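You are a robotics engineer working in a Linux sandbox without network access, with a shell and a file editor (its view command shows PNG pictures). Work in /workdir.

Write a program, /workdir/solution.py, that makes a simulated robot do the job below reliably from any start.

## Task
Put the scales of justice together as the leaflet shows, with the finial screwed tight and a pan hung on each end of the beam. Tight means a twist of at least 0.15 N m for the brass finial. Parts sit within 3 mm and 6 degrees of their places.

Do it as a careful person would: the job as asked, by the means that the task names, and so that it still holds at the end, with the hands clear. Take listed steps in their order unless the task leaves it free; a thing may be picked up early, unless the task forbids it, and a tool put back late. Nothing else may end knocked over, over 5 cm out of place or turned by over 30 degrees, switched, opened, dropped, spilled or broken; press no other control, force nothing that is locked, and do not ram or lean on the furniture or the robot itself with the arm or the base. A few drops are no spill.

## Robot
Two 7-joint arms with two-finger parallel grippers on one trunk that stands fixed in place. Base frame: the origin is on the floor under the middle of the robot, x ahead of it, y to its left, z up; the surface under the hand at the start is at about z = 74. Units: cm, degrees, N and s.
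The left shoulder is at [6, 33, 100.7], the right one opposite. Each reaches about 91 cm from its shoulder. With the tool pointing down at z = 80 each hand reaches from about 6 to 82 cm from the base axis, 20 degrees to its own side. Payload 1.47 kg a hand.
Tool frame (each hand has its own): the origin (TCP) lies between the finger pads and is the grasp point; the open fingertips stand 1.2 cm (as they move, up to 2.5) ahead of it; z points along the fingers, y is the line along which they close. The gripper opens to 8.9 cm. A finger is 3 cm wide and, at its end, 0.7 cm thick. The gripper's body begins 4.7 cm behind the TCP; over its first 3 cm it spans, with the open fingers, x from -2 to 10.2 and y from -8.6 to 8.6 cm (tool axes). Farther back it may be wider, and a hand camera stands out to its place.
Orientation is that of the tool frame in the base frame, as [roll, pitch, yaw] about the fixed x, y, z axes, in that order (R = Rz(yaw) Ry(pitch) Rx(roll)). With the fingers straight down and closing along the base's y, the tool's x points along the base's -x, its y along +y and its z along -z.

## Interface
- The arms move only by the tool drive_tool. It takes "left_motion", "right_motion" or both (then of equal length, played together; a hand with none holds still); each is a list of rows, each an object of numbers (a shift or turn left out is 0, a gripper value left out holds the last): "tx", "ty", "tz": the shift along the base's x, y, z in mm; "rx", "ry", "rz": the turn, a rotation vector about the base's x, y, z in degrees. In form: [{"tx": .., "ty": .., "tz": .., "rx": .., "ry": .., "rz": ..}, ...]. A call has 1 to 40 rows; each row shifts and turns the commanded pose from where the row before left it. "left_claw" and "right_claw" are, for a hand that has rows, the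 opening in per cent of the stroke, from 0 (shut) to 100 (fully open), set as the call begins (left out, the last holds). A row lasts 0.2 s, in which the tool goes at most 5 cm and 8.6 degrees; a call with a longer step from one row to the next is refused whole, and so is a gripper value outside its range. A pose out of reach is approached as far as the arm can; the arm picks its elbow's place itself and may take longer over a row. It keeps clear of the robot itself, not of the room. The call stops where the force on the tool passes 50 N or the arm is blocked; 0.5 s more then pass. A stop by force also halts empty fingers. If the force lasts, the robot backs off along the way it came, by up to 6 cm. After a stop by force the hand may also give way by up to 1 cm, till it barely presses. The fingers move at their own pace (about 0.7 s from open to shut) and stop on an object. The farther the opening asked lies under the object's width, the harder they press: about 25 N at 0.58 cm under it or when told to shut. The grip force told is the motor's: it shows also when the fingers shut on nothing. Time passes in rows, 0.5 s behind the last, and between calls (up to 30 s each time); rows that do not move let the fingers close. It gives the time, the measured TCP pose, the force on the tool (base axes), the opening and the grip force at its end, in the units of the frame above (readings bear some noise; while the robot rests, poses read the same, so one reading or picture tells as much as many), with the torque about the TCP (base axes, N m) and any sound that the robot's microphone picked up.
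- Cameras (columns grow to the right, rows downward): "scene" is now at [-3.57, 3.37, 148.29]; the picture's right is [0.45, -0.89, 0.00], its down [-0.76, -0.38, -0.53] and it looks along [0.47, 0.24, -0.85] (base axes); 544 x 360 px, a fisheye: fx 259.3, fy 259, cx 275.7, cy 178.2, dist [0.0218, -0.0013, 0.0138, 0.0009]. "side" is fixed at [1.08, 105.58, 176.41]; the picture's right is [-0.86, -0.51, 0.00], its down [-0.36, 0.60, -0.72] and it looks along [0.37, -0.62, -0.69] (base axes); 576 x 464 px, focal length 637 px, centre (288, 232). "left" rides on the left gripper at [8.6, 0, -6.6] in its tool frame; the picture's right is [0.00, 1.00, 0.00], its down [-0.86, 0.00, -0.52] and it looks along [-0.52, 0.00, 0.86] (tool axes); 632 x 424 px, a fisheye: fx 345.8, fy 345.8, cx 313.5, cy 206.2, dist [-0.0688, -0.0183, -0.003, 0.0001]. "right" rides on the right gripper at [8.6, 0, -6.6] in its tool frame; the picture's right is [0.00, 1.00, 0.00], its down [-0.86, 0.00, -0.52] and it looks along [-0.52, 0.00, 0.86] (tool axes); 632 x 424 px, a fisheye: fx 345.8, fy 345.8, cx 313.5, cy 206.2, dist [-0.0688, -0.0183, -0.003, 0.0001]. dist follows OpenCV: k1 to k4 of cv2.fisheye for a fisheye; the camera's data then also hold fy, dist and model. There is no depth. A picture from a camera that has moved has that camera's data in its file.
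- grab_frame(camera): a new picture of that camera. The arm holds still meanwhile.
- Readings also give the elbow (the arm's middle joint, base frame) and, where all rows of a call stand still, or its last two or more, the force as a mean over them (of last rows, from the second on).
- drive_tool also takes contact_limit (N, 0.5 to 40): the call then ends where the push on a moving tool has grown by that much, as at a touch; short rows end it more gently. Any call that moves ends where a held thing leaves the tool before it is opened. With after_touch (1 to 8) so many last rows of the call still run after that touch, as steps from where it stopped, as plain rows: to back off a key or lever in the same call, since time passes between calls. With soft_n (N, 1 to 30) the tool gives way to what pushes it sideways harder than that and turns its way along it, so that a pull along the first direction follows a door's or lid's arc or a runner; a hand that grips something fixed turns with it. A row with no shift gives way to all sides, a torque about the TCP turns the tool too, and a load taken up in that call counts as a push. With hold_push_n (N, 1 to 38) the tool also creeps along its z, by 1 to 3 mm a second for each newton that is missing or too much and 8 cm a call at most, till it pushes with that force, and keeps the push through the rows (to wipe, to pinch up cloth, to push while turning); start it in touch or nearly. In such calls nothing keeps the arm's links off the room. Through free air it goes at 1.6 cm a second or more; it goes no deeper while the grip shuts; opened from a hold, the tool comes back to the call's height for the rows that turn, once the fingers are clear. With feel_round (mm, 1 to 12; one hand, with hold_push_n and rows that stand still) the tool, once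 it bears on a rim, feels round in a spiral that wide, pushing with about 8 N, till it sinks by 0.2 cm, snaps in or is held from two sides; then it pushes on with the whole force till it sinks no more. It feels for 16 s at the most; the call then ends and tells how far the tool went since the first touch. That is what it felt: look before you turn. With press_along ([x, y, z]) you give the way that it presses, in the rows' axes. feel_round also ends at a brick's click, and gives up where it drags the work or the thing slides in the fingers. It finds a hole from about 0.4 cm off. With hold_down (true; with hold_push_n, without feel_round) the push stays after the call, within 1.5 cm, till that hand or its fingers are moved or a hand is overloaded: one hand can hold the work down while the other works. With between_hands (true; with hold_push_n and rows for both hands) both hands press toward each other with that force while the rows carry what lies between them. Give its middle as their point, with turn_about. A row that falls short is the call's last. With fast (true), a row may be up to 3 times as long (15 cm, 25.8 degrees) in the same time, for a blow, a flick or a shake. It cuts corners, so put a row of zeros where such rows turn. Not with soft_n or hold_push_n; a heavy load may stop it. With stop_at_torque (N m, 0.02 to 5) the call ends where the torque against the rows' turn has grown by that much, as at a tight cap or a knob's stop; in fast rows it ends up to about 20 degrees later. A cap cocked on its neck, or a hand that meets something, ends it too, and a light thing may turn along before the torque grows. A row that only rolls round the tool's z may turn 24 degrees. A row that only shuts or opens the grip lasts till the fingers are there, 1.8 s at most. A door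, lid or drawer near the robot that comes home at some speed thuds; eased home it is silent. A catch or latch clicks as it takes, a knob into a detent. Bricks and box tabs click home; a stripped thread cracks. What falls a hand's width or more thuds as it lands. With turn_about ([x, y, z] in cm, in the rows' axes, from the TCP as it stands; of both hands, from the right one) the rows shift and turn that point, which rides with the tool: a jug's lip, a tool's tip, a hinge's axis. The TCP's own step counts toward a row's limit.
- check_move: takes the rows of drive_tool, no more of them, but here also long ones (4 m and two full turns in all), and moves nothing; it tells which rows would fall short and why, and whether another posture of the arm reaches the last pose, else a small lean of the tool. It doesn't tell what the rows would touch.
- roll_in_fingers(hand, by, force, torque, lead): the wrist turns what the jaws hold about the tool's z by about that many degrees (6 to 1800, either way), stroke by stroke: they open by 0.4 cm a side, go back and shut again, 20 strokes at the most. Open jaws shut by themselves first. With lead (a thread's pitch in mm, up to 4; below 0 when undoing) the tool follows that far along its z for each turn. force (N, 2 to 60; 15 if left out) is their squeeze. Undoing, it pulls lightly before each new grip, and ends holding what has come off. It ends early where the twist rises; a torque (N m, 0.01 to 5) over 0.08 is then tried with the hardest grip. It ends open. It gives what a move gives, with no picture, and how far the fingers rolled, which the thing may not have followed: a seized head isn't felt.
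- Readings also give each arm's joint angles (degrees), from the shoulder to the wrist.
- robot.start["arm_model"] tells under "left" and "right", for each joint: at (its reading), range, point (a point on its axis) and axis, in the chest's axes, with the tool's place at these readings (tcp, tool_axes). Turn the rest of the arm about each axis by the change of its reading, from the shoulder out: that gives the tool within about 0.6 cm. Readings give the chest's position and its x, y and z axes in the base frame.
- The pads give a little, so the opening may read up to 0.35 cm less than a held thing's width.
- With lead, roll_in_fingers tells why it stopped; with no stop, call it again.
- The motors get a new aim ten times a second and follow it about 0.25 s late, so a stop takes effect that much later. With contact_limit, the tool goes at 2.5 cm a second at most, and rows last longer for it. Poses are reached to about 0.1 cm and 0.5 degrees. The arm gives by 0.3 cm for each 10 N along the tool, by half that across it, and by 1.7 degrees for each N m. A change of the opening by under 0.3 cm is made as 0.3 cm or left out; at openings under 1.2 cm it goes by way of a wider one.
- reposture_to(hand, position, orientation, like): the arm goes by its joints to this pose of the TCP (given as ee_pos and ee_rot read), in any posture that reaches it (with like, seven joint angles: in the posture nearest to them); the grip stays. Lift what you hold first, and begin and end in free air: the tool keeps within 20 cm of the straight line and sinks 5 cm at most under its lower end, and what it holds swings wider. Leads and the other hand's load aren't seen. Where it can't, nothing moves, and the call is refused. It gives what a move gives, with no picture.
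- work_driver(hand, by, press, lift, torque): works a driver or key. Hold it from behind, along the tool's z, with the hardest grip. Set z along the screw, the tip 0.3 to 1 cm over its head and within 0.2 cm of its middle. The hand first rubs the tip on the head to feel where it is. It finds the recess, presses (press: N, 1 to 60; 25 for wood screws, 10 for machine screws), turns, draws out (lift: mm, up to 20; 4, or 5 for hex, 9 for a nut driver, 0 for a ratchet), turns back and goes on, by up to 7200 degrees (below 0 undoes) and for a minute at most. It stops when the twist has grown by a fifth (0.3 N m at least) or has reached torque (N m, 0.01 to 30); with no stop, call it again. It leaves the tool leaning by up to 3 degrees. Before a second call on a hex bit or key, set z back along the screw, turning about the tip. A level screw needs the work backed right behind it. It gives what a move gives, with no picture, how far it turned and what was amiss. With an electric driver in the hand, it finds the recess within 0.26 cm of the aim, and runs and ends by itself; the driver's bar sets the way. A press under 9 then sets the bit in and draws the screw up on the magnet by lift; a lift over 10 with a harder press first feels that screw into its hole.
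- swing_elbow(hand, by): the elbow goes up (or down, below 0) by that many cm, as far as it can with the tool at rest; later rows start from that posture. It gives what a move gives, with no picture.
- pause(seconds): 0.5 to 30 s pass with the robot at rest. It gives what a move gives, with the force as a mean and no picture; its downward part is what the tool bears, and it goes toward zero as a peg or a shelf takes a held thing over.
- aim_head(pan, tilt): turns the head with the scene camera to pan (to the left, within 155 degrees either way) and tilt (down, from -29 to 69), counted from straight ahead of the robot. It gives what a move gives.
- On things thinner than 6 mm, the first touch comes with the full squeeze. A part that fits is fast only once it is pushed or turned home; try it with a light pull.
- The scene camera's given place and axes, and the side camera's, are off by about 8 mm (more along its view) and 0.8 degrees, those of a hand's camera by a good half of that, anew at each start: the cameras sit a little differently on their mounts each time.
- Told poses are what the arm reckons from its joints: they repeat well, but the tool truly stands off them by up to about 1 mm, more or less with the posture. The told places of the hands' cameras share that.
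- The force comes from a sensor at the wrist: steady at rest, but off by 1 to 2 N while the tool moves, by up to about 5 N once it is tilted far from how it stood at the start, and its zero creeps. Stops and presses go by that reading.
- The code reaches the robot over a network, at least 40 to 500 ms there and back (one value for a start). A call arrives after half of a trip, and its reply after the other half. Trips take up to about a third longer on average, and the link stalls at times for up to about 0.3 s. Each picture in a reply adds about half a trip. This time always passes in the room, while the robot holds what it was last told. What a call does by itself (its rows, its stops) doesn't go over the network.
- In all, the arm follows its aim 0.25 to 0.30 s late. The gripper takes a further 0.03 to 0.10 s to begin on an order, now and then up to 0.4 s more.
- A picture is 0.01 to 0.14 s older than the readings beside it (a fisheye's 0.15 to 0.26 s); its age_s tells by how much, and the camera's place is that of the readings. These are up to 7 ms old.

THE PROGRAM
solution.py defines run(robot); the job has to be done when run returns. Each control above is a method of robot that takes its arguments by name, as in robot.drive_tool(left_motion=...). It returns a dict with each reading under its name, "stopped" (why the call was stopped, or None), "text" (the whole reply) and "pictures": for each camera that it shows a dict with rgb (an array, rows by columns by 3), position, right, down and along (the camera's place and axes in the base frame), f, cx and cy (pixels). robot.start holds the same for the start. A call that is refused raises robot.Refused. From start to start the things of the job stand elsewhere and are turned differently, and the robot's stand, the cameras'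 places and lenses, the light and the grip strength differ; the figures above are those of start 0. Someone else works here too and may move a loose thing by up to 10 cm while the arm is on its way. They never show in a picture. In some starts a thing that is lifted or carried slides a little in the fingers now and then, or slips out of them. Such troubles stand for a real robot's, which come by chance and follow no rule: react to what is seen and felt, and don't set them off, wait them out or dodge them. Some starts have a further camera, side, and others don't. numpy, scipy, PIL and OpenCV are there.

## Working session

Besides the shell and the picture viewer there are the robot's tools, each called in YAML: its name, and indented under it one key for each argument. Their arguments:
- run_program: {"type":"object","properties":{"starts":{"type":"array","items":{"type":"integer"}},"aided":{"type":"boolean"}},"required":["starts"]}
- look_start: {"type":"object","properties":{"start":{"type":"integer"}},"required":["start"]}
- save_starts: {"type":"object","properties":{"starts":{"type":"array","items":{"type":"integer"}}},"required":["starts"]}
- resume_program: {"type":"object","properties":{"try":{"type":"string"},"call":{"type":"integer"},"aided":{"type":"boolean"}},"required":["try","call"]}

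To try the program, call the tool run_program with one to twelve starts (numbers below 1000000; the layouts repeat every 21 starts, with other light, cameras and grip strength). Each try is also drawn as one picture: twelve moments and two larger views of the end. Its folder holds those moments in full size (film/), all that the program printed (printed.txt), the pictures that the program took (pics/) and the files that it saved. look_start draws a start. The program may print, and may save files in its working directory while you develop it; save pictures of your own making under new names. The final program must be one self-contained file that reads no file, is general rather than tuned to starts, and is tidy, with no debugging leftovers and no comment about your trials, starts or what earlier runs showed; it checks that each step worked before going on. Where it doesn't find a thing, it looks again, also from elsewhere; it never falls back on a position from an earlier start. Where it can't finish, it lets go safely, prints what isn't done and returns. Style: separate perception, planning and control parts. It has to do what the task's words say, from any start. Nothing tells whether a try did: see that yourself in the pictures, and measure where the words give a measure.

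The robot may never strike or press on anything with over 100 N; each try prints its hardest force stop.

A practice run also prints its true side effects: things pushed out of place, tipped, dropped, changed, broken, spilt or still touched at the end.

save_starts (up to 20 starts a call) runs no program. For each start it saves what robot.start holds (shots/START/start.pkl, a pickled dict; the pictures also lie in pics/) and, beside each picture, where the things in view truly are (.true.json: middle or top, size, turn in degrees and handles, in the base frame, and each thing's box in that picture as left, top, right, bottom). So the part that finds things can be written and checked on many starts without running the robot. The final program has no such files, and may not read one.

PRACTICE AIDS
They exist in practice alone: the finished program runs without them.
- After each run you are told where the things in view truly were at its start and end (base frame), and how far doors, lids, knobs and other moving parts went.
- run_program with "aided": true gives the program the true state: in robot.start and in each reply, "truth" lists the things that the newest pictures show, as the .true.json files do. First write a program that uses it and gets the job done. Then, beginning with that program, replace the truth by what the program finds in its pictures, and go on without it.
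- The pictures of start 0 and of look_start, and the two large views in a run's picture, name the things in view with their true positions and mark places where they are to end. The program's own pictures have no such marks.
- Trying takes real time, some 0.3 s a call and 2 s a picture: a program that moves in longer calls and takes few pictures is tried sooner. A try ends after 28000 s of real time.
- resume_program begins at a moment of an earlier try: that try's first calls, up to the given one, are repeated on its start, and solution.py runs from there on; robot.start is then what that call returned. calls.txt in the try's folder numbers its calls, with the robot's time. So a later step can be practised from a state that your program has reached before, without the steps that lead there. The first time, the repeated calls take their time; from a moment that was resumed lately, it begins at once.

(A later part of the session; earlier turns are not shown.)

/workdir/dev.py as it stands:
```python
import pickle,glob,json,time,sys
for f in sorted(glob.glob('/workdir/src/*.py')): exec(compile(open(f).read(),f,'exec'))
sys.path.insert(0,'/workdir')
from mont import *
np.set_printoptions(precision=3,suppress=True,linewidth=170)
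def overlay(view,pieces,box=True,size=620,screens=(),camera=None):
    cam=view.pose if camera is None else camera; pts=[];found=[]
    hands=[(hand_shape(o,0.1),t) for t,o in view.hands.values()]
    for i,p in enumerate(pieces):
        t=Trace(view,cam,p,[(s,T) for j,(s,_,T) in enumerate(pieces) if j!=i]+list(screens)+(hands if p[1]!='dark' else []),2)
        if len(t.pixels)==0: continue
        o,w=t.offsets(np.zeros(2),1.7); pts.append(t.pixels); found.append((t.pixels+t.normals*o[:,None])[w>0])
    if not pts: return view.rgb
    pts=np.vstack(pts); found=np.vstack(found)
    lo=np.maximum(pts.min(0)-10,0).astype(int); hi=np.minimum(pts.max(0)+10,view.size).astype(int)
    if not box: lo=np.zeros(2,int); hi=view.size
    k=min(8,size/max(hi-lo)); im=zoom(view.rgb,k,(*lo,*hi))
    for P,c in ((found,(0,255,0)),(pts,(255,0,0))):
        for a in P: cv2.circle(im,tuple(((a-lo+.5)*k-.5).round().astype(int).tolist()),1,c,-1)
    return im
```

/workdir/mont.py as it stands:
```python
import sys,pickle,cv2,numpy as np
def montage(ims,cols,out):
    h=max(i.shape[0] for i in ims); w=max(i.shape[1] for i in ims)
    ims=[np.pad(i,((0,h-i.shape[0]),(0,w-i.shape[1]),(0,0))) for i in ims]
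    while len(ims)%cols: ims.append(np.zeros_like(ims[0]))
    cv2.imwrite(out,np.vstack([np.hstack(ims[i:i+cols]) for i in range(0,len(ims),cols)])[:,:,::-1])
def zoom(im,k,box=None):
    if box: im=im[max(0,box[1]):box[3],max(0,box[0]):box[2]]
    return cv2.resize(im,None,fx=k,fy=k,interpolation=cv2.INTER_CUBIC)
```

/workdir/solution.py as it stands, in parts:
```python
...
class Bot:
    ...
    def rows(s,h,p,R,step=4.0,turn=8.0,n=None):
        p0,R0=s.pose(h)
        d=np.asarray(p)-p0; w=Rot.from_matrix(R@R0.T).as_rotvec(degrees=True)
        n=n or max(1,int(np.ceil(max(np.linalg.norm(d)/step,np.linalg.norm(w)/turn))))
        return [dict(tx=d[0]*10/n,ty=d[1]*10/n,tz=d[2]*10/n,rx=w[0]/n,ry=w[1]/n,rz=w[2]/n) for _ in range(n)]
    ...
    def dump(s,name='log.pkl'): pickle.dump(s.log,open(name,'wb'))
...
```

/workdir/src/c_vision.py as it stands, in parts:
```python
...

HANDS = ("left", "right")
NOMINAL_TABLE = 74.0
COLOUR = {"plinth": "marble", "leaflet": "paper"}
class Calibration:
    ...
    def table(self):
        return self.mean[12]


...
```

```bash
cd /workdir; cat > src/a_geometry.py <<'E'
"""Put the scales of justice together: column, beam, finial and two pans.

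Perception fits known shapes to the hand cameras' pictures, planning chooses
grasps and clear paths for both arms, and control carries them out and checks
each step by touch and by sight.  Lengths are in cm; poses are 4 x 4 matrices.
"""

from collections import namedtuple

import cv2
import numpy as np
from scipy.sparse.csgraph import dijkstra
from scipy.spatial import cKDTree
from scipy.spatial.transform import Rotation

HANDS = ("left", "right")


class Trouble(Exception):
    """A step did not go as planned."""


# ---------------------------------------------------------------------------
# Geometry
# ---------------------------------------------------------------------------

X, Y, Z = np.eye(3)


def unit(v):
    v = np.asarray(v, float)
    return v / (np.linalg.norm(v, axis=-1, keepdims=True) + 1e-12)


def pose(R=np.eye(3), p=(0, 0, 0)):
    T = np.zeros(np.broadcast_shapes(np.shape(R)[:-2], np.shape(p)[:-1]) + (4, 4))
    T[..., :3, :3], T[..., :3, 3], T[..., 3, 3] = R, p, 1
    return T


def shift(x=0.0, y=0.0, z=0.0):
    return pose(p=(x, y, z))


def turn(axis, degrees):
    return pose(Rotation.from_rotvec(np.multiply.outer(np.radians(degrees), unit(axis))).as_matrix())


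def inv(T):
    return np.linalg.inv(T)


def apply(T, points):
    """Points under one pose, or a list of points under each of many poses."""
    moved = np.asarray(points, float) @ np.swapaxes(T[..., :3, :3], -1, -2)
    return moved + (T[:3, 3] if T.ndim == 2 else T[..., None, :3, 3])


def twist(v):
    """The pose for a shift (cm) and a rotation vector (rad)."""
    return pose(Rotation.from_rotvec(v[3:]).as_matrix(), v[:3])


def rotation_vector(start, end):
    """The turn from one pose to another about the base's axes, in degrees."""
    return Rotation.from_matrix(end[:3, :3] @ start[:3, :3].T).as_rotvec(degrees=True)


def apart(a, b):
    """The distance (cm) and the angle (degrees) between two poses."""
    return np.linalg.norm(a[:3, 3] - b[:3, 3]), np.linalg.norm(rotation_vector(a, b))


def between(a, b, shares):
    """Poses on the straight way from a to b."""
    turns = Rotation.from_rotvec(np.multiply.outer(shares, rotation_vector(a, b)), degrees=True).as_matrix()
    return pose(turns @ a[:3, :3], a[:3, 3] + np.multiply.outer(shares, b[:3, 3] - a[:3, 3]))


def line(a, b, step=1.5):
    """Closely spaced poses from a to b, without a itself."""
    distance, angle = apart(a, b)
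    return between(a, b, np.linspace(0, 1, 2 + int(max(distance / step, angle / 6)))[1:])


def lean(T):
    """The angle between a pose's z axis and the vertical, in degrees."""
    return np.degrees(np.arccos(np.clip(T[..., 2, 2], -1, 1)))


def heading(T):
    return np.degrees(np.arctan2(T[1, 0], T[0, 0]))


def hand_down(position, azimuth=0.0, tilt=0.0):
    """A tool pointing down, its camera towards the azimuth, its fingers tilted that way."""
    return shift(*position) @ turn(Z, azimuth) @ turn(Y, -tilt) @ turn(X, 180)


E
cat > src/b_shapes.py <<'E'
# ---------------------------------------------------------------------------
# Shapes of the parts (each has its origin in the middle of its underside)
# ---------------------------------------------------------------------------

STEP_TOP = 3.0           # upper step of the plinth
ROD_TOP = 14.85          # shoulder between the flat rod and its threaded stud
THREAD_TOP = 15.5        # where the finial comes to rest before it is screwed
STUD_TOP = 16.4
COLUMN_HEIGHT = 11.0
BEAM_HEIGHT = 0.95
PIN_SPAN = 8.5           # from the middle of the beam to a pin
PIN_TOP = 2.5
BOSS_BOTTOM, BOSS_TOP = 7.5, 8.6
FINIAL_DRUM = 1.7
FINIAL_RADIUS = 1.225


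def circle(count):
    angle = np.arange(count) * 2 * np.pi / max(count, 1)
    return np.c_[np.cos(angle), np.sin(angle), np.zeros(count)]


def segment(a, b, count):
    """Sample points on a straight edge and its direction at each."""
    a, b = np.array(a, float), np.array(b, float)
    steps = (np.arange(count)[:, None] + 1) / (count + 1)
    return a + steps * (b - a), np.tile(unit(b - a), (count, 1))


def joined(edges):
    return np.vstack([points for points, _ in edges]), np.vstack([directions for _, directions in edges])


def rectangle(length, width):
    return np.array([(-1, -1), (1, -1), (1, 1), (-1, 1)]) * (length / 2, width / 2)


class Prism:
    """A convex prism along a frame's z; samples are per long, short and upright edge."""

    def __init__(self, outline, low, high, samples=(0, 0, 0), frame=np.eye(4)):
        outline = np.array(outline, float)
        following = np.roll(outline, -1, axis=0)
        side = unit(following - outline)
        normals = np.c_[side[:, 1], -side[:, 0], np.zeros(len(side))]
        self.normals = np.vstack([normals, Z, -Z]) @ frame[:3, :3].T
        self.offsets = np.r_[(normals[:, :2] * outline).sum(1), high, -low] + self.normals @ frame[:3, 3]
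        self.corners = apply(frame, [(*p, z) for z in (low, high) for p in outline])
        edges = []
        for i, (a, b) in enumerate(zip(outline, following)):
            edges += [segment((*a, z), (*b, z), samples[i % 2]) for z in (low, high)]
            edges.append(segment((*a, low), (*a, high), samples[2]))
        points, directions = joined(edges)
        self.edges = apply(frame, points), directions @ frame[:3, :3].T

    def contour(self, eye):
        return self.edges


class Cone:
    """A cone frustum; samples are per side line, rims per end circle."""

    def __init__(self, a, b, radius_a, radius_b, samples=0, rims=(0, 0)):
        self.a, self.b = np.array(a, float), np.array(b, float)
        self.radii, self.samples = (radius_a, radius_b), samples
        w = unit(self.b - self.a)
        u = unit(np.cross(w, X if abs(w[0]) < 0.9 else Y))
        self.axes = np.array([u, np.cross(w, u), w])
        self.slope = (radius_b - radius_a) / np.linalg.norm(self.b - self.a)
        spokes = circle(16) @ self.axes
        normals = unit(spokes - self.slope * w)
        self.normals = np.vstack([normals, w, -w])
        self.offsets = np.r_[(normals * (self.a + 0.98 * radius_a * spokes)).sum(1), w @ self.b, -w @ self.a]
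        self.corners = np.vstack([self.a + radius_a * spokes, self.b + radius_b * spokes])
        rings = [circle(count) @ self.axes for count in rims]
        self.rims = (np.vstack([self.a + radius_a * rings[0], self.b + radius_b * rings[1]]),
                     np.cross(w, np.vstack(rings)))

    def contour(self, eye):
        x, y, h = self.axes @ (eye - self.a)
        cosine = (self.radii[0] + self.slope * h) / (np.hypot(x, y) + 1e-9)
        edges = [self.rims]
        if abs(cosine) < 0.95:
            for angle in np.arctan2(y, x) + np.array([1, -1]) * np.arccos(cosine):
                spoke = np.cos(angle) * self.axes[0] + np.sin(angle) * self.axes[1]
                edges.append(segment(self.a + self.radii[0] * spoke, self.b + self.radii[1] * spoke, self.samples))
        return joined(edges)


def drum(low, high, radius_low, radius_high, samples=0, rims=(0, 0), x=0.0):
    return Cone((x, 0, low), (x, 0, high), radius_low, radius_high, samples, rims)


def round_hole(radius, z, count):
    return radius * circle(count) + z * Z, np.cross(Z, circle(count))


def slot_hole(length, width, z):
    corners = rectangle(length, width)
    return joined([segment((*corners[i], z), (*corners[(i + 1) % 4], z), (8, 4)[i % 2]) for i in range(4)])


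def surface(solid, spacing):
    """Points spread over the sides and both ends of a solid."""
    def spread(a, b):
        return np.linspace(a, b, 2 + int(np.linalg.norm(b - a, axis=-1).max() / spacing))

    rings = [spread(ring, np.roll(ring, -1, axis=0)) for ring in solid.corners.reshape(2, -1, 3)]
    count = min(len(ring) for ring in rings)
    low, high = (np.linspace(ring[0], ring[-1], count).reshape(-1, 3) for ring in rings)
    sheets = [spread(low, high)] + [spread(ring, ring * 0 + ring.mean(0)) for ring in (low, high)]
    return np.vstack([sheet.reshape(-1, 3) for sheet in sheets])


class Shape:
    """A union of convex solids, with the outlines of the holes in them."""

    def __init__(self, solids, holes=(), spacing=None):
        self.solids, self.holes = solids, list(holes)
        self.corners = np.vstack([solid.corners for solid in solids])
        self.middle = (self.corners.min(0) + self.corners.max(0)) / 2
        if spacing:
            points = np.vstack([self.corners] + [surface(solid, spacing) for solid in solids])
            self.cloud = points[np.unique(np.round(points / spacing), axis=0, return_index=True)[1]]

    def contour(self, eye):
        return joined([solid.contour(eye) for solid in self.solids] + self.holes)

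    def hides(self, eye, points):
        """Which points the shape covers, seen from the eye."""
        hidden = np.zeros(len(points), bool)
        for solid in self.solids:
            rate = (points - eye) @ solid.normals.T
            rate[np.abs(rate) < 1e-9] = 1e-9
            crossing = (solid.offsets - 0.01 - solid.normals @ eye) / rate
            enter = np.where(rate < 0, crossing, 0).max(1)
            leave = np.where(rate > 0, crossing, 1).min(1)
            hidden |= enter < np.minimum(leave, 1)
        return hidden


def beam_half(side):
    x = side * PIN_SPAN
    arm = side * np.array([(1.45, -0.65), (8.3, -0.38), (8.3, 0.38), (1.45, 0.65)])
    return [Prism(arm, 0.04, BEAM_HEIGHT - 0.04, (20, 0, 0)),
            drum(0.04, BEAM_HEIGHT - 0.04, 0.61, 0.61, 2, (20, 20), x),
            drum(BEAM_HEIGHT - 0.04, 2.1, 0.2, 0.2, 5, x=x),
            drum(2.1, PIN_TOP, 0.2, 0.08, 1, (0, 4), x)]


LEAFLET_WIDTH, LEAFLET_DEPTH, LEAFLET_HEIGHT = 42.2, 15.0, 26.5

SHAPES = {
    "plinth": Shape([Prism(rectangle(13.57, 8.93), 0, 1.95, (36, 24, 4)),
                     Prism(rectangle(8.94, 5.94), 1.95, STEP_TOP - 0.03, (24, 16, 1)),
                     Prism(rectangle(1.0, 0.49), STEP_TOP - 0.03, ROD_TOP, (4, 2, 36)),
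                     drum(ROD_TOP, STUD_TOP, 0.225, 0.225, 6, (0, 10))], spacing=0.7),
    "column": Shape([drum(0, 0.53, 1.97, 1.97, 1, (48, 48)),
                     drum(0.53, 1.2, 1.97, 1.27, 2),
                     drum(1.2, 8.9, 1.275, 1.275, 24),
                     drum(8.9, 9.5, 1.15, 1.15, 1),
                     drum(9.5, 10.43, 1.15, 1.645, 2),
                     drum(10.43, COLUMN_HEIGHT, 1.645, 1.645, 2, (48, 48))],
                    [round_hole(0.57, COLUMN_HEIGHT, 20), round_hole(0.57, 0, 20)], spacing=0.6),
    "beam": Shape([Prism(rectangle(2.92, 1.95), 0.02, BEAM_HEIGHT - 0.02, (10, 7, 2))] + beam_half(1) + beam_half(-1),
                  [slot_hole(1.02, 0.52, BEAM_HEIGHT - 0.02), slot_hole(1.02, 0.52, 0.02)], spacing=0.45),
    "finial": Shape([drum(0, FINIAL_DRUM, FINIAL_RADIUS, FINIAL_RADIUS, 10, (40, 40)),
                     drum(FINIAL_DRUM, 2.05, FINIAL_RADIUS, 0.55, 2),
                     drum(2.05, 2.74, 0.55, 0.9, 3),
                     drum(2.74, 3.4, 0.9, 0.51, 3),
                     drum(3.4, 3.84, 0.51, 0.05, 2)],
                    [round_hole(0.26, 0, 10)], spacing=0.5),
    "pan": Shape([drum(0, 0.84, 2.4, 3.4, 0, (0, 80)),
                  drum(BOSS_BOTTOM, BOSS_TOP, 1.09, 1.09, 4, (36, 36))]
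                 + [Cone((0, side * 3.23, 0.84), (0, side * 1.09, 7.9), 0.118, 0.118, 20) for side in (1, -1)],
                 [round_hole(0.29, BOSS_TOP, 14)], spacing=0.5),
    # The leaflet leans on a stand behind its lower edge, which lies along y.
    "leaflet": Shape([Prism([(0, 0), (LEAFLET_DEPTH + 4, 0), (LEAFLET_DEPTH + 0.5, LEAFLET_HEIGHT),
                             (LEAFLET_DEPTH, LEAFLET_HEIGHT)], -LEAFLET_WIDTH / 2, LEAFLET_WIDTH / 2,
                            frame=turn(X, 90))], spacing=2.5),
}
ROUND = ("column", "finial")


def resting(kind, attitude):
    """The pose of a part that lies in this attitude on the plane z = 0, its middle over the origin."""
    shape = SHAPES[kind]
    return shift(*-apply(attitude, shape.middle)[:2], -apply(attitude, shape.corners)[:, 2].min()) @ attitude


# How each part can rest on the table, with the headings that look different.
RESTS = {
    "plinth": [(np.eye(4), range(0, 180, 10))],
    "column": [(np.eye(4), [0]), (turn(Y, 91.8), range(0, 360, 12)), (turn(Y, 180), [0])],
    "beam": [(np.eye(4), range(0, 180, 5)), (turn(X, 90), range(0, 360, 6)), (turn(X, 121), range(0, 360, 6))],
    "finial": [(turn(Y, 90), range(0, 360, 15)), (np.eye(4), [0])],
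    "pan": [(np.eye(4), range(0, 180, 10))]
    + [(turn(Y, 106.6) @ turn(Z, roll), range(0, 360, 15)) for roll in (0, 45, 90, 135)],
}

FINGER_HALF_WIDTH = 1.55
FULL_OPENING = 8.9
CAMERA_BOX = ((3.0, 10.5), (-2.3, 2.3), (-11.5, -5.2))


def fingertip(opening):
    """How far the fingertips stand ahead of the TCP; they swing on links."""
    return -2.97 + np.sqrt(5.47 ** 2 - (opening - 1.9) ** 2 / 4)


def hand_boxes(opening):
    """The hand in its tool frame as x, y and z spans; the first four boxes are the fingers' ends."""
    tip, gap = fingertip(opening), opening / 2
    wide = (-FINGER_HALF_WIDTH, FINGER_HALF_WIDTH)
    fingers = [(wide, (gap, gap + 0.65), (tip - 3.9, tip)),
               ((-0.85, 0.85), (gap + 0.6, gap + 1.35), (tip - 3.9, tip - 0.6)),
               (wide, (gap, gap + 2.2), (-4.7, tip - 3.8)),
               ((-0.8, 0.8), (gap + 2, 5.6 + 0.36 * opening), (-8.0, tip - 4.8))]
    body = [((-3.0, 3.3), (-5.3, 5.3), (-8.0, -4.7)),
            ((-3.8, 3.8), (-5.3, 5.3), (-16.0, -8.0)),
            ((-5.9, -3.0), (-1.9, 1.9), (-12.2, -7.7)),
            ((-4.5, 4.5), (-4.5, 4.5), (-26.0, -16.0))]
    return np.sort([(x, side * np.array(y), z) for x, y, z in fingers for side in (1, -1)] + body)


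def hand_shape(opening, margin):
    return Shape([Prism([(x0, y0), (x1, y0), (x1, y1), (x0, y1)], z0, z1)
                  for (x0, x1), (y0, y1), (z0, z1) in hand_boxes(opening) + (-margin, margin)])


E
cat > src/e_kinematics.py <<'E'
# ---------------------------------------------------------------------------
# Planning: the arms' kinematics
# ---------------------------------------------------------------------------

WRIST_LENGTH = 24.7      # from the TCP back to the wrist
LONGEST_STRETCH = 64.2   # from the shoulder to the wrist, a little short of straight
TURN_WEIGHT = 20.0       # cm that count as much as one radian


class Arm:
    """Forward and inverse kinematics of one arm, for many postures at once."""

    def __init__(self, start, hand):
        model = start["arm_model"][hand]
        chest = pose(np.transpose(start["chest axes"]), start["chest position"])
        self.at = np.array(model["at"])
        self.low, self.high = np.transpose(model["range"])
        self.points = apply(chest, model["point"])
        self.axes = unit(np.array(model["axis"]) @ chest[:3, :3].T)
        self.crosses = np.cross(np.eye(3), self.axes[:, None])
        tool = chest @ pose(np.transpose(model["tool_axes"]), model["tcp"])
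        self.tool = pose(Rotation.from_matrix(tool[:3, :3]).as_matrix(), tool[:3, 3])
        self.shoulder = self.points[0]

    def forward(self, joints):
        """The tool's poses, and a point and the direction of each joint's axis."""
        angles = np.radians(joints - self.at)[..., None, None]
        R, t = np.tile(np.eye(3), (len(joints), 1, 1)), 0
        points, axes = [], []
        for i, cross in enumerate(self.crosses):
            points.append(R @ self.points[i] + t)
            axes.append(R @ self.axes[i])
            R = R @ (np.eye(3) + np.sin(angles[:, i]) * cross + (1 - np.cos(angles[:, i])) * (cross @ cross))
            t = points[-1] - R @ self.points[i]
        return pose(R, t) @ self.tool, np.stack(points, 1), np.stack(axes, 1)

    def solve(self, tools, joints, rounds, mobility=np.ones(7)):
        """Postures near the given ones for these poses, and whether they get there."""
        for _ in range(rounds):
            reached, points, axes = self.forward(joints)
            turns = np.cross(reached[:, :3, :3], tools[:, :3, :3], axis=1).sum(2) / 2
            error = np.hstack([tools[:, :3, 3] - reached[:, :3, 3], TURN_WEIGHT * turns])
            rates = np.concatenate([np.cross(axes, reached[:, None, :3, 3] - points), TURN_WEIGHT * axes], 2)
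            eased = rates * mobility[:, None]
            steps = np.degrees(eased @ np.linalg.solve(rates.transpose(0, 2, 1) @ eased + np.eye(6), error[..., None]))
            joints = joints + steps[..., 0] / np.maximum(1, np.abs(steps).max(1) / 20)
        return joints, np.linalg.norm(error, axis=1) < 0.1

    def postures(self, tools):
        """An elbow-up posture for each pose, and how awkward it is (infinite if out of reach)."""
        wrist = tools[:, :3, 3] - WRIST_LENGTH * tools[:, :3, 2] - self.shoulder
        joints = np.tile([0.0, 15, 0, 95, 0, 70, 0], (len(tools), 1))
        joints[:, 0] = -np.degrees(np.arctan2(wrist[:, 1], wrist[:, 0]))
        own = inv(self.forward(joints)[0]) @ tools
        joints[:, 6] = np.degrees(np.arctan2(own[:, 1, 0] - own[:, 0, 1], own[:, 0, 0] + own[:, 1, 1]))
        joints[:, 6] *= np.sign(self.axes[6] @ self.tool[:3, 2])
        joints, reached = self.solve(tools, joints, 25, np.array([1, 1, 0.02, 1, 1, 1, 1]))
        joints[:, 6] = (joints[:, 6] + 180) % 360 - 180
        stretch = np.linalg.norm(self.forward(joints)[1][:, 4] - self.shoulder, axis=1)
        elbow, roll, bend, spin = joints[:, 3:].T
        usable = (reached & (stretch < LONGEST_STRETCH) & (elbow > 20) & (bend > -45) & (bend < 135)
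                  & (joints > self.low + 15).all(1) & (joints < self.high - 15).all(1))
        cost = (np.maximum(stretch - 60, 0) ** 2 / 20 + (roll / 120) ** 2
                + np.maximum(1 - np.abs(bend) / 25, 0) + (np.maximum(np.abs(spin) - 100, 0) / 55) ** 2)
        return joints, np.where(usable, cost, np.inf)

    def follow(self, tools, joints):
        """The postures that the arm passes through along these poses, or None."""
        passed = []
        for tool in tools:
            (joints,), (reached,) = self.solve(tool[None], joints[None], 5)
            if not reached or (joints < self.low + 3).any() or (joints > self.high - 3).any():
                return None
            passed.append(joints)
        return np.array(passed)


E
python3 - <<'E'
import re
s=open('src/c_vision.py').read()
s=s.replace('HANDS = ("left", "right")\n','')
open('src/c_vision.py','w').write(s)
E
cat > t.py <<'E'
from dev import *
s=pickle.load(open('shots/0/start.pkl','rb'))
for k,v in SHAPES.items(): print(k,len(v.cloud),v.middle)
for h in HANDS:
    a=Arm(s,h); print(a.forward(np.array([s[h+'_joint angles']]))[0][0,:3,3],s[h+'_ee_pos'])
a=Arm(s,'left')
T=np.array([hand_down((x,y,z),az,t) for x,y,z,az,t in [(60,43,100,0,0),(45.4,7.7,100,0,0),(60,30,100,90,0),(60,30,100,-150,0),(76,20,86,0,40),(60,30,80,90,60),(60,30,90,0,60),(60,30,90,0,90),(55,30,76,180,30),(55,30,76,0,-30),(77,33,77,0,0)]])
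t=time.time(); q,c=a.postures(T); print(np.c_[q.round(),c],time.time()-t)
t=time.time(); q,c=a.postures(np.tile(T,(200,1,1))); print(time.time()-t)
t=time.time(); p=a.follow(line(T[0],T[2]),q[0]); print(p[-1],len(p),time.time()-t)
E
python3 t.py
```

```text
plinth 844 [0.  0.  8.2]
column 427 [0.  0.  5.5]
beam 380 [0.   0.   1.26]
finial 142 [0.   0.   1.92]
pan 406 [0.  0.  4.3]
leaflet 549 [ 9.5   0.   13.25]
[ 45.805  36.929 102.782] [45.77, 36.98, 102.78]
[ 45.913  -6.055 101.273] [45.91, -6.0, 101.35]
[[ -11.      14.      -0.      94.      -0.      72.     -11.       0.   ]
 [  33.      -1.      -0.     113.      -0.      68.      33.       0.   ]
 [   3.      13.      -0.      96.      -0.      72.      93.       0.   ]
 [   3.      13.      -0.      96.      -0.      72.    -147.       0.725]
 [  10.      36.      -2.     100.     -44.       6.      51.       0.9  ]
 [  24.      46.      -1.      91.     -53.      82.     141.       0.747]
 [   6.      17.       0.     150.       8.     -47.      -2.         inf]
 [   5.      46.       1.     139.       5.     -95.      -0.         inf]
 [   3.      44.       0.      88.       1.      78.    -178.         inf]
 [   3.      44.       0.      88.       1.      78.       2.       0.   ]
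 [  -0.      66.      -0.      48.      -0.      67.      -0.       0.577]] 0.006434440612792969
0.15187740325927734
[ 5.454 12.628 -2.594 95.778  0.592 71.603 92.753] 15 0.015151262283325195
```

```bash
cd /workdir; sed -i 's/(bend > -45)/(bend > -70)/' src/e_kinematics.py
cat > src/f_grasps.py <<'E'
# ---------------------------------------------------------------------------
# Planning: the ways to hold each part
# ---------------------------------------------------------------------------

Grasp = namedtuple("Grasp", "tool width cost carries")   # tool: its pose in the part's frame


def pinch(width, tip, tilt, cost, frame=np.eye(4), carries=True):
    """A grasp along the frame's y, either way round.

    The hand leans from the frame's z towards its x, with the middle of the
    fingertips at tip (x, z). A grasp that does not carry only serves to drag."""
    tool = frame @ shift(tip[0], 0, tip[1]) @ turn(Y, tilt) @ turn(X, 180) @ shift(z=-fingertip(width))
    return [Grasp(tool @ turn(Z, spin), width, cost, carries) for spin in (0, 180)]


def sine_cosine(degrees):
    return np.array([np.sin(np.radians(degrees)), np.cos(np.radians(degrees))])


def plinth_grasps():
    for azimuth, width in ((0, 0.5), (90, 1.0)):
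        for tilt in (0, 20, 40, 55):
            yield from pinch(width, (0, 12.5) - sine_cosine(tilt), tilt, tilt / 60 + 1 - width, turn(Z, azimuth), False)


def column_grasps():
    for tilt in (0, 12, 25, 40):
        yield from pinch(3.2, (0, 10.7) - 1.7 * sine_cosine(tilt), tilt, tilt / 60)
    for tilt in (45, 60, 75, 90, 110, 130):
        for bite in (1.2, 0.6):
            yield from pinch(2.55, (0, 6.0) - bite * sine_cosine(tilt), tilt, 2.2 - bite)


def beam_grasps():
    for tilt in (0, 15, 30, 45):
        tip = (-min(1.1, tilt / 23), 0.2 + FINGER_HALF_WIDTH * sine_cosine(tilt)[0])
        yield from pinch(1.95, tip, tilt, (tilt / 25) ** 2)
    for side in (90, -90):
        for bite in (0.55, 0.1):
            yield from pinch(BEAM_HEIGHT, (3.6, -bite), 0, 2 - bite, shift(z=BEAM_HEIGHT / 2) @ turn(X, side))
    for azimuth in (45, 65, 90, 115, 135, 225, 245, 270, 295, 315):
        for tilt in (20, 30, 40):
            yield from pinch(0.4, (0, 1.15 + tilt / 110), tilt, tilt / 20, shift(PIN_SPAN) @ turn(Z, azimuth), False)


def finial_grasps():
    width = 2 * FINIAL_RADIUS
    for tilt in (0, 15):
        yield from pinch(width, (0, 0.4 + tilt / 50), tilt, tilt / 30)
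    for tilt, floors in ((30, [-0.3, 0.15]), (45, [-0.3, 0.15]), (60, [-0.3, 0.15]), (75, [0.15]), (90, [-0.6]),
                         (110, [-0.3]), (130, [0.4])):
        for floor in floors:
            sine, cosine = FINGER_HALF_WIDTH * np.abs(sine_cosine(tilt))
            overlap = FINIAL_DRUM - floor - min(sine, 0.9) * (tilt < 70)
            yield from pinch(width, (0.2 - FINIAL_RADIUS + cosine, floor + sine), tilt, max(0.0, 1.5 - overlap))


def pan_grasps():
    for azimuth in range(0, 180, 15):
        for tilt in (0, 12, 25, 40, 60, 75, 90):
            for low in (BOSS_BOTTOM + 0.2, BOSS_BOTTOM + 0.45):
                sine, cosine = sine_cosine(tilt)
                aside = (tilt > 45) * np.array([-sine - FINGER_HALF_WIDTH * cosine, FINGER_HALF_WIDTH * sine - cosine])
                cost = tilt / 50 + abs(azimuth - 90) / 45 + 3 * (low - BOSS_BOTTOM - 0.2)
                yield from pinch(2.2, (0, low) + aside, tilt, cost, turn(Z, azimuth))


def box_distance(points, boxes):
    """How far each point lies outside the nearest box, along the axis where that is most."""
    middles, halves = boxes.mean(-1), np.diff(boxes)[..., 0] / 2
    return np.min([(np.abs(points - middle) - half).max(-1) for middle, half in zip(middles, halves)], axis=0)


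def fitting(kind, grasps):
    """The grasps in which the part touches nothing of the hand but the pads."""
    cloud = SHAPES[kind].cloud
    return [g for g in grasps if box_distance(apply(inv(g.tool), cloud), hand_boxes(g.width + 0.3)).min() > 0.02]


GRASPS = {kind: fitting(kind, grasps) for kind, grasps in (
    ("plinth", plinth_grasps()), ("column", column_grasps()), ("beam", beam_grasps()),
    ("finial", finial_grasps()), ("pan", pan_grasps()))}


def symmetries(kind):
    """The turns about its own axis that leave a part as it is."""
    return turn(Z, np.arange(0, 360, 15 if kind in ROUND else 180))


E
cat > src/g_planner.py <<'E'
# ---------------------------------------------------------------------------
# Planning: clearances, routes and the choice of grasps
# ---------------------------------------------------------------------------

HOVER = 8.0              # how far the open hand stands back for a look before it takes a part
PLAY = 1.4               # how much wider than a part the fingers open
HANDLING = 4.0           # the cost of one more pick and place, against the costs of awkward grasps
LINK_RADIUS = 5.5

Site = namedtuple("Site", "pose way mounts")             # way: the offsets through which a part comes in
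Move = namedtuple("Move", "cost hand grasp tool site")   # tool: where the hand takes the part


def table_site(T):
    return Site(T, [2.5 * Z], False)


def hand_points(opening):
    """The hand's boxes, with room to spare round all but the fingers' ends, and their corners."""
    boxes = np.vstack([hand_boxes(opening), [CAMERA_BOX]])
    boxes[4:] += (-0.5, 0.5)
    return boxes, np.array([(x, y, z) for xs, ys, zs in boxes for x in xs for y in ys for z in zs])


class Space:
    """The room that the table and some things leave free."""

    def __init__(self, things, table):
        self.things, self.table = things, table
        self.cloud = np.vstack([thing.cloud for thing in things] + [[(0, 0, -1e3)]])
        self.tree = cKDTree(self.cloud)

    def top(self, kinds):
        return max([thing.cloud[:, 2].max() for thing in self.things if thing.kind in kinds] + [self.table])

    def distance(self, points):
        return np.minimum(self.tree.query(points, distance_upper_bound=10)[0], 10)

    def hand_gap(self, tools, opening):
        """How far the hand stays from the things (3 cm at most); negative where it meets the table."""
        boxes, corners = hand_points(opening)
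        gaps = np.where(apply(tools, corners)[..., 2].min(1) > self.table + 0.07, 3.0, -1.0)
        bounds = np.stack([corners.min(0), corners.max(0)], -1)[None]
        for chunk in np.array_split(np.flatnonzero(gaps > 0), 1 + len(tools) // 100):
            if len(chunk):
                near = self.cloud[cKDTree(tools[chunk, :3, 3]).query(self.cloud)[0] < 30]
                local = apply(inv(tools[chunk]), near)
                index = np.nonzero(box_distance(local, bounds) < 3)
                np.minimum.at(gaps, chunk[index[0]], box_distance(local[index], boxes))
        return gaps

    def link_gap(self, arm, joints):
        """How far the forearm and the wrist stay from the things and the table."""
        points = arm.forward(joints)[1]
        spine = np.concatenate([np.linspace(points[:, 3], points[:, 4], 8), points[None, :, 6]])
        return np.minimum(self.distance(spine), spine[..., 2] - self.table).min(0) - LINK_RADIUS

    def load_gap(self, tools, load):
        return self.distance(apply(tools, load)).min(1) if len(load) else np.full(len(tools), 10.0)


class Planner:
    def __init__(self, start):
        self.arms = {hand: Arm(start, hand) for hand in HANDS}

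    def burden(self, hand, tools, openings, space):
        """How awkward each tool pose is; infinite if it is out of reach or not clear."""
        gaps, cost = np.zeros(len(tools)), np.full(len(tools), np.inf)
        for opening in np.unique(openings):
            gaps[openings == opening] = space.hand_gap(tools[openings == opening], opening)
        clear = gaps > 0.07
        if clear.any():
            joints, awkward = self.arms[hand].postures(tools[clear])
            awkward[space.link_gap(self.arms[hand], joints) < 1] = np.inf
            cost[clear] = awkward + np.maximum(1 - gaps[clear], 0)
        return cost

    def rate(self, hand, kind, grasps, site, space):
        """The cost of each grasp at a site, and the tool pose of its best look-alike."""
        alike = site.pose @ symmetries(kind)[:, None] @ np.array([grasp.tool for grasp in grasps])
        tools, widths = alike.reshape(-1, 4, 4), np.tile([grasp.width for grasp in grasps], len(alike))
        tilt = 180 - lean(tools)
        cost = site.mounts * ((tilt / 25) ** 2 + 8 * np.maximum(-tools[:, 2, 0], 0))
        stations = [(tools, widths)] + [(tools @ shift(z=-back), widths + PLAY) for back in (0, HOVER / 2, HOVER)]
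        stations += [(shift(*offset) @ tools, widths) for offset in site.way]
        worst = np.zeros(len(tools))
        for poses, openings in stations:
            alive = np.isfinite(worst)
            if alive.any():
                worst[alive] = np.maximum(worst[alive], self.burden(hand, poses[alive], openings[alive], space))
        cost = (cost + worst + 0.2 * (1 - tools[:, 0, 0])).reshape(alike.shape[:2])
        return cost.min(0), alike[cost.argmin(0), np.arange(len(grasps))]

    def spare_sites(self, kind, space):
        """Places on the table, within both hands' reach, where a part can be set down and taken anew."""
        spots = np.array([(x, y, space.table) for x in range(42, 63, 4) for y in range(-16, 17, 4)], float)
        room = cKDTree(space.cloud[:, :2]).query(spots[:, :2])[0]
        merit = np.minimum(room, 18) - 0.1 * np.linalg.norm(spots[:, :2] - (52, 0), axis=1)
        rests = RESTS[kind][:2 if kind in ROUND else 1]
        sites = []
        for _ in range(2):
            spot = spots[merit.argmax()]
            merit[np.linalg.norm(spots - spot, axis=1) < 12] -= 100
            sites += [table_site(shift(*spot) @ turn(Z, yaw) @ resting(kind, attitude))
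                      for attitude, yaws in rests for yaw in range(0, yaws[-1] + 1, 30)]
        return [site for site in sites if space.distance(apply(site.pose, SHAPES[kind].cloud)).min() > 2.5]

    def choose(self, thing, seats, space):
        """The first move of the easiest way to bring a part to one of its seats, or None."""
        grasps = [grasp for grasp in GRASPS[thing.kind] if grasp.carries]
        own = np.array([grasp.cost for grasp in grasps])

        def rated(site):
            return [self.rate(hand, thing.kind, grasps, site, space) for hand in HANDS]

        sites = [table_site(thing.pose)] + seats
        ratings = [rated(site) for site in sites]
        for spare in (False, True):
            if spare:
                sites += self.spare_sites(thing.kind, space)
                ratings += [rated(site) for site in sites[len(ratings):]]
            costs = np.array([[cost for cost, _ in rating] for rating in ratings])
            pairs = costs[:, None] + costs + own + HANDLING
            graph = pairs.min((2, 3))
            graph[1:1 + len(seats)] = np.inf
            totals, before = dijkstra(np.where(np.isfinite(graph), graph, 0), indices=0, return_predecessors=True)
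            step = 1 + totals[1:1 + len(seats)].argmin()
            total = totals[step]
            if total < 2 * HANDLING or not np.isfinite(costs[0]).any():
                break
        if not np.isfinite(total):
            return None
        while before[step] != 0:
            step = before[step]
        h, g = np.unravel_index(pairs[0, step].argmin(), pairs.shape[2:])
        return Move(total, HANDS[h], grasps[g], ratings[0][h][1][g], sites[step])

    def ease(self, kind, sites, space):
        """The least cost of holding a part at one of these sites."""
        grasps = sorted((grasp for grasp in GRASPS[kind] if grasp.carries), key=lambda grasp: grasp.cost)[:30]
        own = np.array([grasp.cost for grasp in grasps])
        return min([(self.rate(hand, kind, grasps, site, space)[0] + own).min() for hand in HANDS for site in sites])

    def upright_hand(self, point, opening, space):
        """The hand and tool pose that can best roll about the vertical through a point, or None."""
        tools = np.array([hand_down(point, azimuth) for azimuth in range(-180, 180, 15)])
        if space.hand_gap(tools, opening).min() < 0.07:
            return None
        costs = []
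        for hand in HANDS:
            joints, cost = self.arms[hand].postures(np.vstack([tools, shift(z=3) @ tools]))
            costs.append(cost.reshape(2, -1).max(0) + np.abs(joints[:len(tools), 6]) / 180)
        h, t = np.unravel_index(np.argmin(costs), np.shape(costs))
        return (HANDS[h], tools[t]) if np.isfinite(costs[h][t]) else None

    def drag(self, handle, load, space, suits):
        """The shortest slide of a thing over the table that makes it suit, as a Move, or None.

        The handle is the part of it that the hand takes; load is all its points."""
        grasps = GRASPS[handle.kind]
        centre = shift(*handle.pose[:2, 3])
        slides = [(np.hypot(x, y) + abs(yaw) / 6, shift(x, y) @ centre @ turn(Z, yaw) @ inv(centre))
                  for x in range(-18, 7, 3) for y in range(-12, 13, 3) for yaw in (0, 25, -25, 50, -50)]
        starts = {hand: self.rate(hand, handle.kind, grasps, table_site(handle.pose), space) for hand in HANDS}
        for _, slide in sorted(slides, key=lambda pair: pair[0])[1:]:
            goal = slide @ handle.pose
            motions = line(handle.pose, goal) @ inv(handle.pose)
            gaps = space.load_gap(motions, load)
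            if gaps.min() < min(1.5, gaps[0] - 0.05) or gaps[-1] < 1.5 or not suits(slide):
                continue
            options = [(costs[g] + grasps[g].cost, hand, g) for hand, (costs, _) in starts.items()
                       for g in np.flatnonzero(np.isfinite(costs))]
            for cost, hand, g in sorted(options)[:8]:
                tool = starts[hand][1][g]
                passing = np.vstack([motions @ tool, [slide @ tool @ shift(z=-HOVER)]])
                if np.isfinite(self.burden(hand, passing, np.full(len(passing), grasps[g].width + PLAY), space)).all():
                    return Move(cost, hand, grasps[g], tool, table_site(goal))
        return None

    def climb(self, hand, tool, height):
        """A path up by this height that draws in where the arm's reach ends, or None."""
        arm = self.arms[hand]
        inward = unit((arm.shoulder - tool[:3, 3]) * (1, 1, 0))
        rises, pulls = np.linspace(0, height, 2 + int(height / 2))[1:], np.arange(0, 18, 1.5)
        tools = pose(p=rises[:, None, None] * Z + pulls[:, None] * inward) @ tool
        wrists = tools[..., :3, 3] - WRIST_LENGTH * tools[..., :3, 2]
        within = np.linalg.norm(wrists - arm.shoulder, axis=-1) < LONGEST_STRETCH - 0.7 * (rises[:, None] > 2)
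        if not within.any(1).all():
            return None
        return np.vstack([[tool], tools[np.arange(len(rises)), within.argmax(1)]])

    def route(self, hand, joints, start, goal, opening, load, space):
        """A clear path for the tool: up, across and down. Load: the held part's points in the tool frame."""
        arm = self.arms[hand]
        outline = np.vstack([hand_points(opening)[1], load])

        def lowest(tools):
            return apply(tools, outline)[..., 2].min(-1)

        def gaps(tools):
            return np.minimum(space.hand_gap(tools, opening), space.load_gap(tools, load))

        def passable(path):
            reach = np.min([np.linalg.norm(path[:, :3, 3] - end[:3, 3], axis=1) / 4 + 0.8 * gap - 0.1
                            for end, gap in zip((start, goal), at_ends)], axis=0)
            if (gaps(path) < np.minimum(reach, 2.0)).any():
                return False
            passed = arm.follow(path, joints)
            return passed is not None and space.link_gap(arm, passed).min() > 0.5

        at_ends = gaps(np.array([start, goal]))
        distance, angle = apart(start, goal)
        if distance < 6 and angle < 30 and passable(line(start, goal)):
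            return line(start, goal)
        tall = ("column", "pan") if len(load) else ("column", "pan", "plinth", "finial")
        safe = max(space.top(tall) + 2.5, space.table + 6, min(lowest(goal), space.table + 18))
        for level in safe + np.array([0, 5, 10, -4, -8]):
            up, down = (self.climb(hand, end, max(level - lowest(end), 0.01)) for end in (start, goal))
            risen = arm.follow(up, joints) if up is not None and down is not None else None
            if risen is None:
                continue
            arrived = arm.postures(down[-1:])[0][0]
            count = int(max(apart(up[-1], down[-1])[0] / 1.2, np.abs(arrived - risen[-1]).max() / 4)) + 3
            shares = np.linspace(0, 1, count)
            swing = arm.forward(risen[-1] + shares[:, None] * (arrived - risen[-1]))[0]
            for bulge in ((0, 0), (-7, 0), (-15, 0), (0, 10), (0, -10), (-10, 15), (-10, -15), (8, 0), (-24, 0)):
                across = pose(p=np.sin(np.pi * shares)[:, None] * (*bulge, 0)) @ swing
                across[:, 2, 3] += np.maximum(level - lowest(across), 0)
                path = np.vstack([up[1:], across[1:-1], down[::-1]])
                if passable(path):
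                    return path
        return None


E
cat > src/h_control.py <<'E'
# ---------------------------------------------------------------------------
# Control: moving the hands and reading them
# ---------------------------------------------------------------------------

ROW_TURN = 7.5           # degrees
MOST_ROWS = 40


def rows_along(path, step):
    """Rows that follow a path with a gentle start and end, none longer than step."""
    effort = [max(distance / step, angle / ROW_TURN, 1e-6) for distance, angle in map(apart, path, path[1:])]
    marks = np.r_[0, np.cumsum(effort)]
    if marks[-1] < 1:
        pace = np.ones(1)
    else:
        count = int(marks[-1]) + 3
        pace = np.minimum(np.minimum(np.arange(count), np.arange(count)[::-1]) + 1, 3)
    places = np.interp(np.cumsum(pace) / pace.sum() * marks[-1], marks, np.arange(len(path)))
    index = np.minimum(places.astype(int), len(path) - 2)
    stops = [path[0]] + [between(path[i], path[i + 1], share) for i, share in zip(index, places - index)]
    return [dict(zip(("tx", "ty", "tz", "rx", "ry", "rz"), np.r_[10 * (b - a)[:3, 3], rotation_vector(a, b)].tolist()))
            for a, b in zip(stops, stops[1:])]


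class Hands:
    """The robot's two hands, with their latest readings."""

    def __init__(self, robot):
        self.robot, self.readings = robot, robot.start

    def call(self, control, **arguments):
        try:
            reply = getattr(self.robot, control)(**arguments)
        except self.robot.Refused as refusal:
            raise Trouble(f"{control} was refused: {refusal}") from refusal
        if "left_ee_pos" in reply:
            self.readings = reply
        return reply

    def tool(self, hand):
        R = Rotation.from_euler("xyz", self.readings[hand + "_ee_rot"], degrees=True).as_matrix()
        return pose(R, self.readings[hand + "_ee_pos"])

    def joints(self, hand):
        return np.array(self.readings[hand + "_joint angles"])

    def opening(self, hand):
        return float(np.clip(self.readings[hand + "_grip_width"], 0, FULL_OPENING))

    def twist_felt(self, hand):
        return abs(self.readings[hand + "_wrist_torque"][2])

    def drive(self, hand, rows, **options):
        """Play rows; gives the reason if they were stopped."""
        for first in range(0, len(rows), MOST_ROWS):
            stopped = self.call("drive_tool", **{hand + "_motion": rows[first:first + MOST_ROWS]}, **options)["stopped"]
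            if stopped:
                return stopped
        return None

    def follow(self, hand, path, step=3.5, **options):
        return self.drive(hand, rows_along(np.vstack([[self.tool(hand)], path]), step), **options)

    def straight(self, hand, goal, step=2.0, **options):
        return self.follow(hand, goal[None], step, **options)

    def settle(self, hand, goal, tolerance=0.05):
        """Go to a nearby pose and take out what error is left."""
        for _ in range(3):
            distance, angle = apart(self.tool(hand), goal)
            if distance < tolerance and angle < 0.5 or self.straight(hand, goal, 1.0):
                break

    def reposture(self, hand, goal, joints):
        self.call("reposture_to", hand=hand, position=goal[:3, 3].tolist(), like=joints.tolist(),
                  orientation=Rotation.from_matrix(goal[:3, :3]).as_euler("xyz", degrees=True).tolist())

    def open(self, hand, opening):
        self.drive(hand, [{}], **{hand + "_claw": float(min(100, 100 * opening / FULL_OPENING))})

    def pause(self, seconds):
        self.call("pause", seconds=seconds)

    def picture(self, hand):
        self.pause(0.5)
        return self.call("grab_frame", camera=hand)["pictures"][hand]


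E
cat > build.sh <<'E'
#!/bin/bash
# usage: build.sh [extra dev files...]
cd /workdir; cat src/*.py "$@" > solution.py; python3 -m py_compile solution.py
E
chmod +x build.sh
cat > exp4.py <<'E'
import pickle
SURVEY={"left":[((56,40,103),0,40),((58,22,103),90,15),((58,32,103),-90,15)],
        "right":[((56,-8,103),0,40),((58,8,103),-90,15),((58,-2,103),90,15)]}
PARK={"left":hand_down((40,52,108)),"right":hand_down((40,-52,108))}
def run(robot):
    H=Hands(robot); P=Planner(robot.start); S=Space([],74); log=[]
    for h in HANDS:
        H.straight(h,shift(z=108-H.tool(h)[2,3])@H.tool(h))
        H.reposture(h,PARK[h],P.arms[h].postures(PARK[h][None])[0][0]); print(H.readings['time_s'],H.joints(h))
    for h in HANDS:
        for g in [hand_down(*a) for a in SURVEY[h]]+[PARK[h]]:
            path=P.route(h,H.joints(h),H.tool(h),g,8.9,np.zeros((0,3)),S)
            q=P.arms[h].follow(path,H.joints(h))[-1]
            st=H.follow(h,path); print(H.readings['time_s'],st,np.round(apart(H.tool(h),g),2),q.round(),H.joints(h).round())
            if g is not PARK[h]:
                p=dict(H.picture(h)); p['cam']=h; p['hands']={k:(H.tool(k),H.opening(k)) for k in HANDS}; p['truth']=H.readings.get('truth'); log.append(p)
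    pickle.dump(log,open('log.pkl','wb'))
E
./build.sh exp4.py; cat > t.py <<'E'
from dev import *
for k,v in GRASPS.items(): print(k,len(v))
E
time python3 t.py
```

```text
plinth 16
column 32
beam 60
finial 24
pan 332
real	0m0.647s
user	0m0.714s
sys	0m0.048s
```

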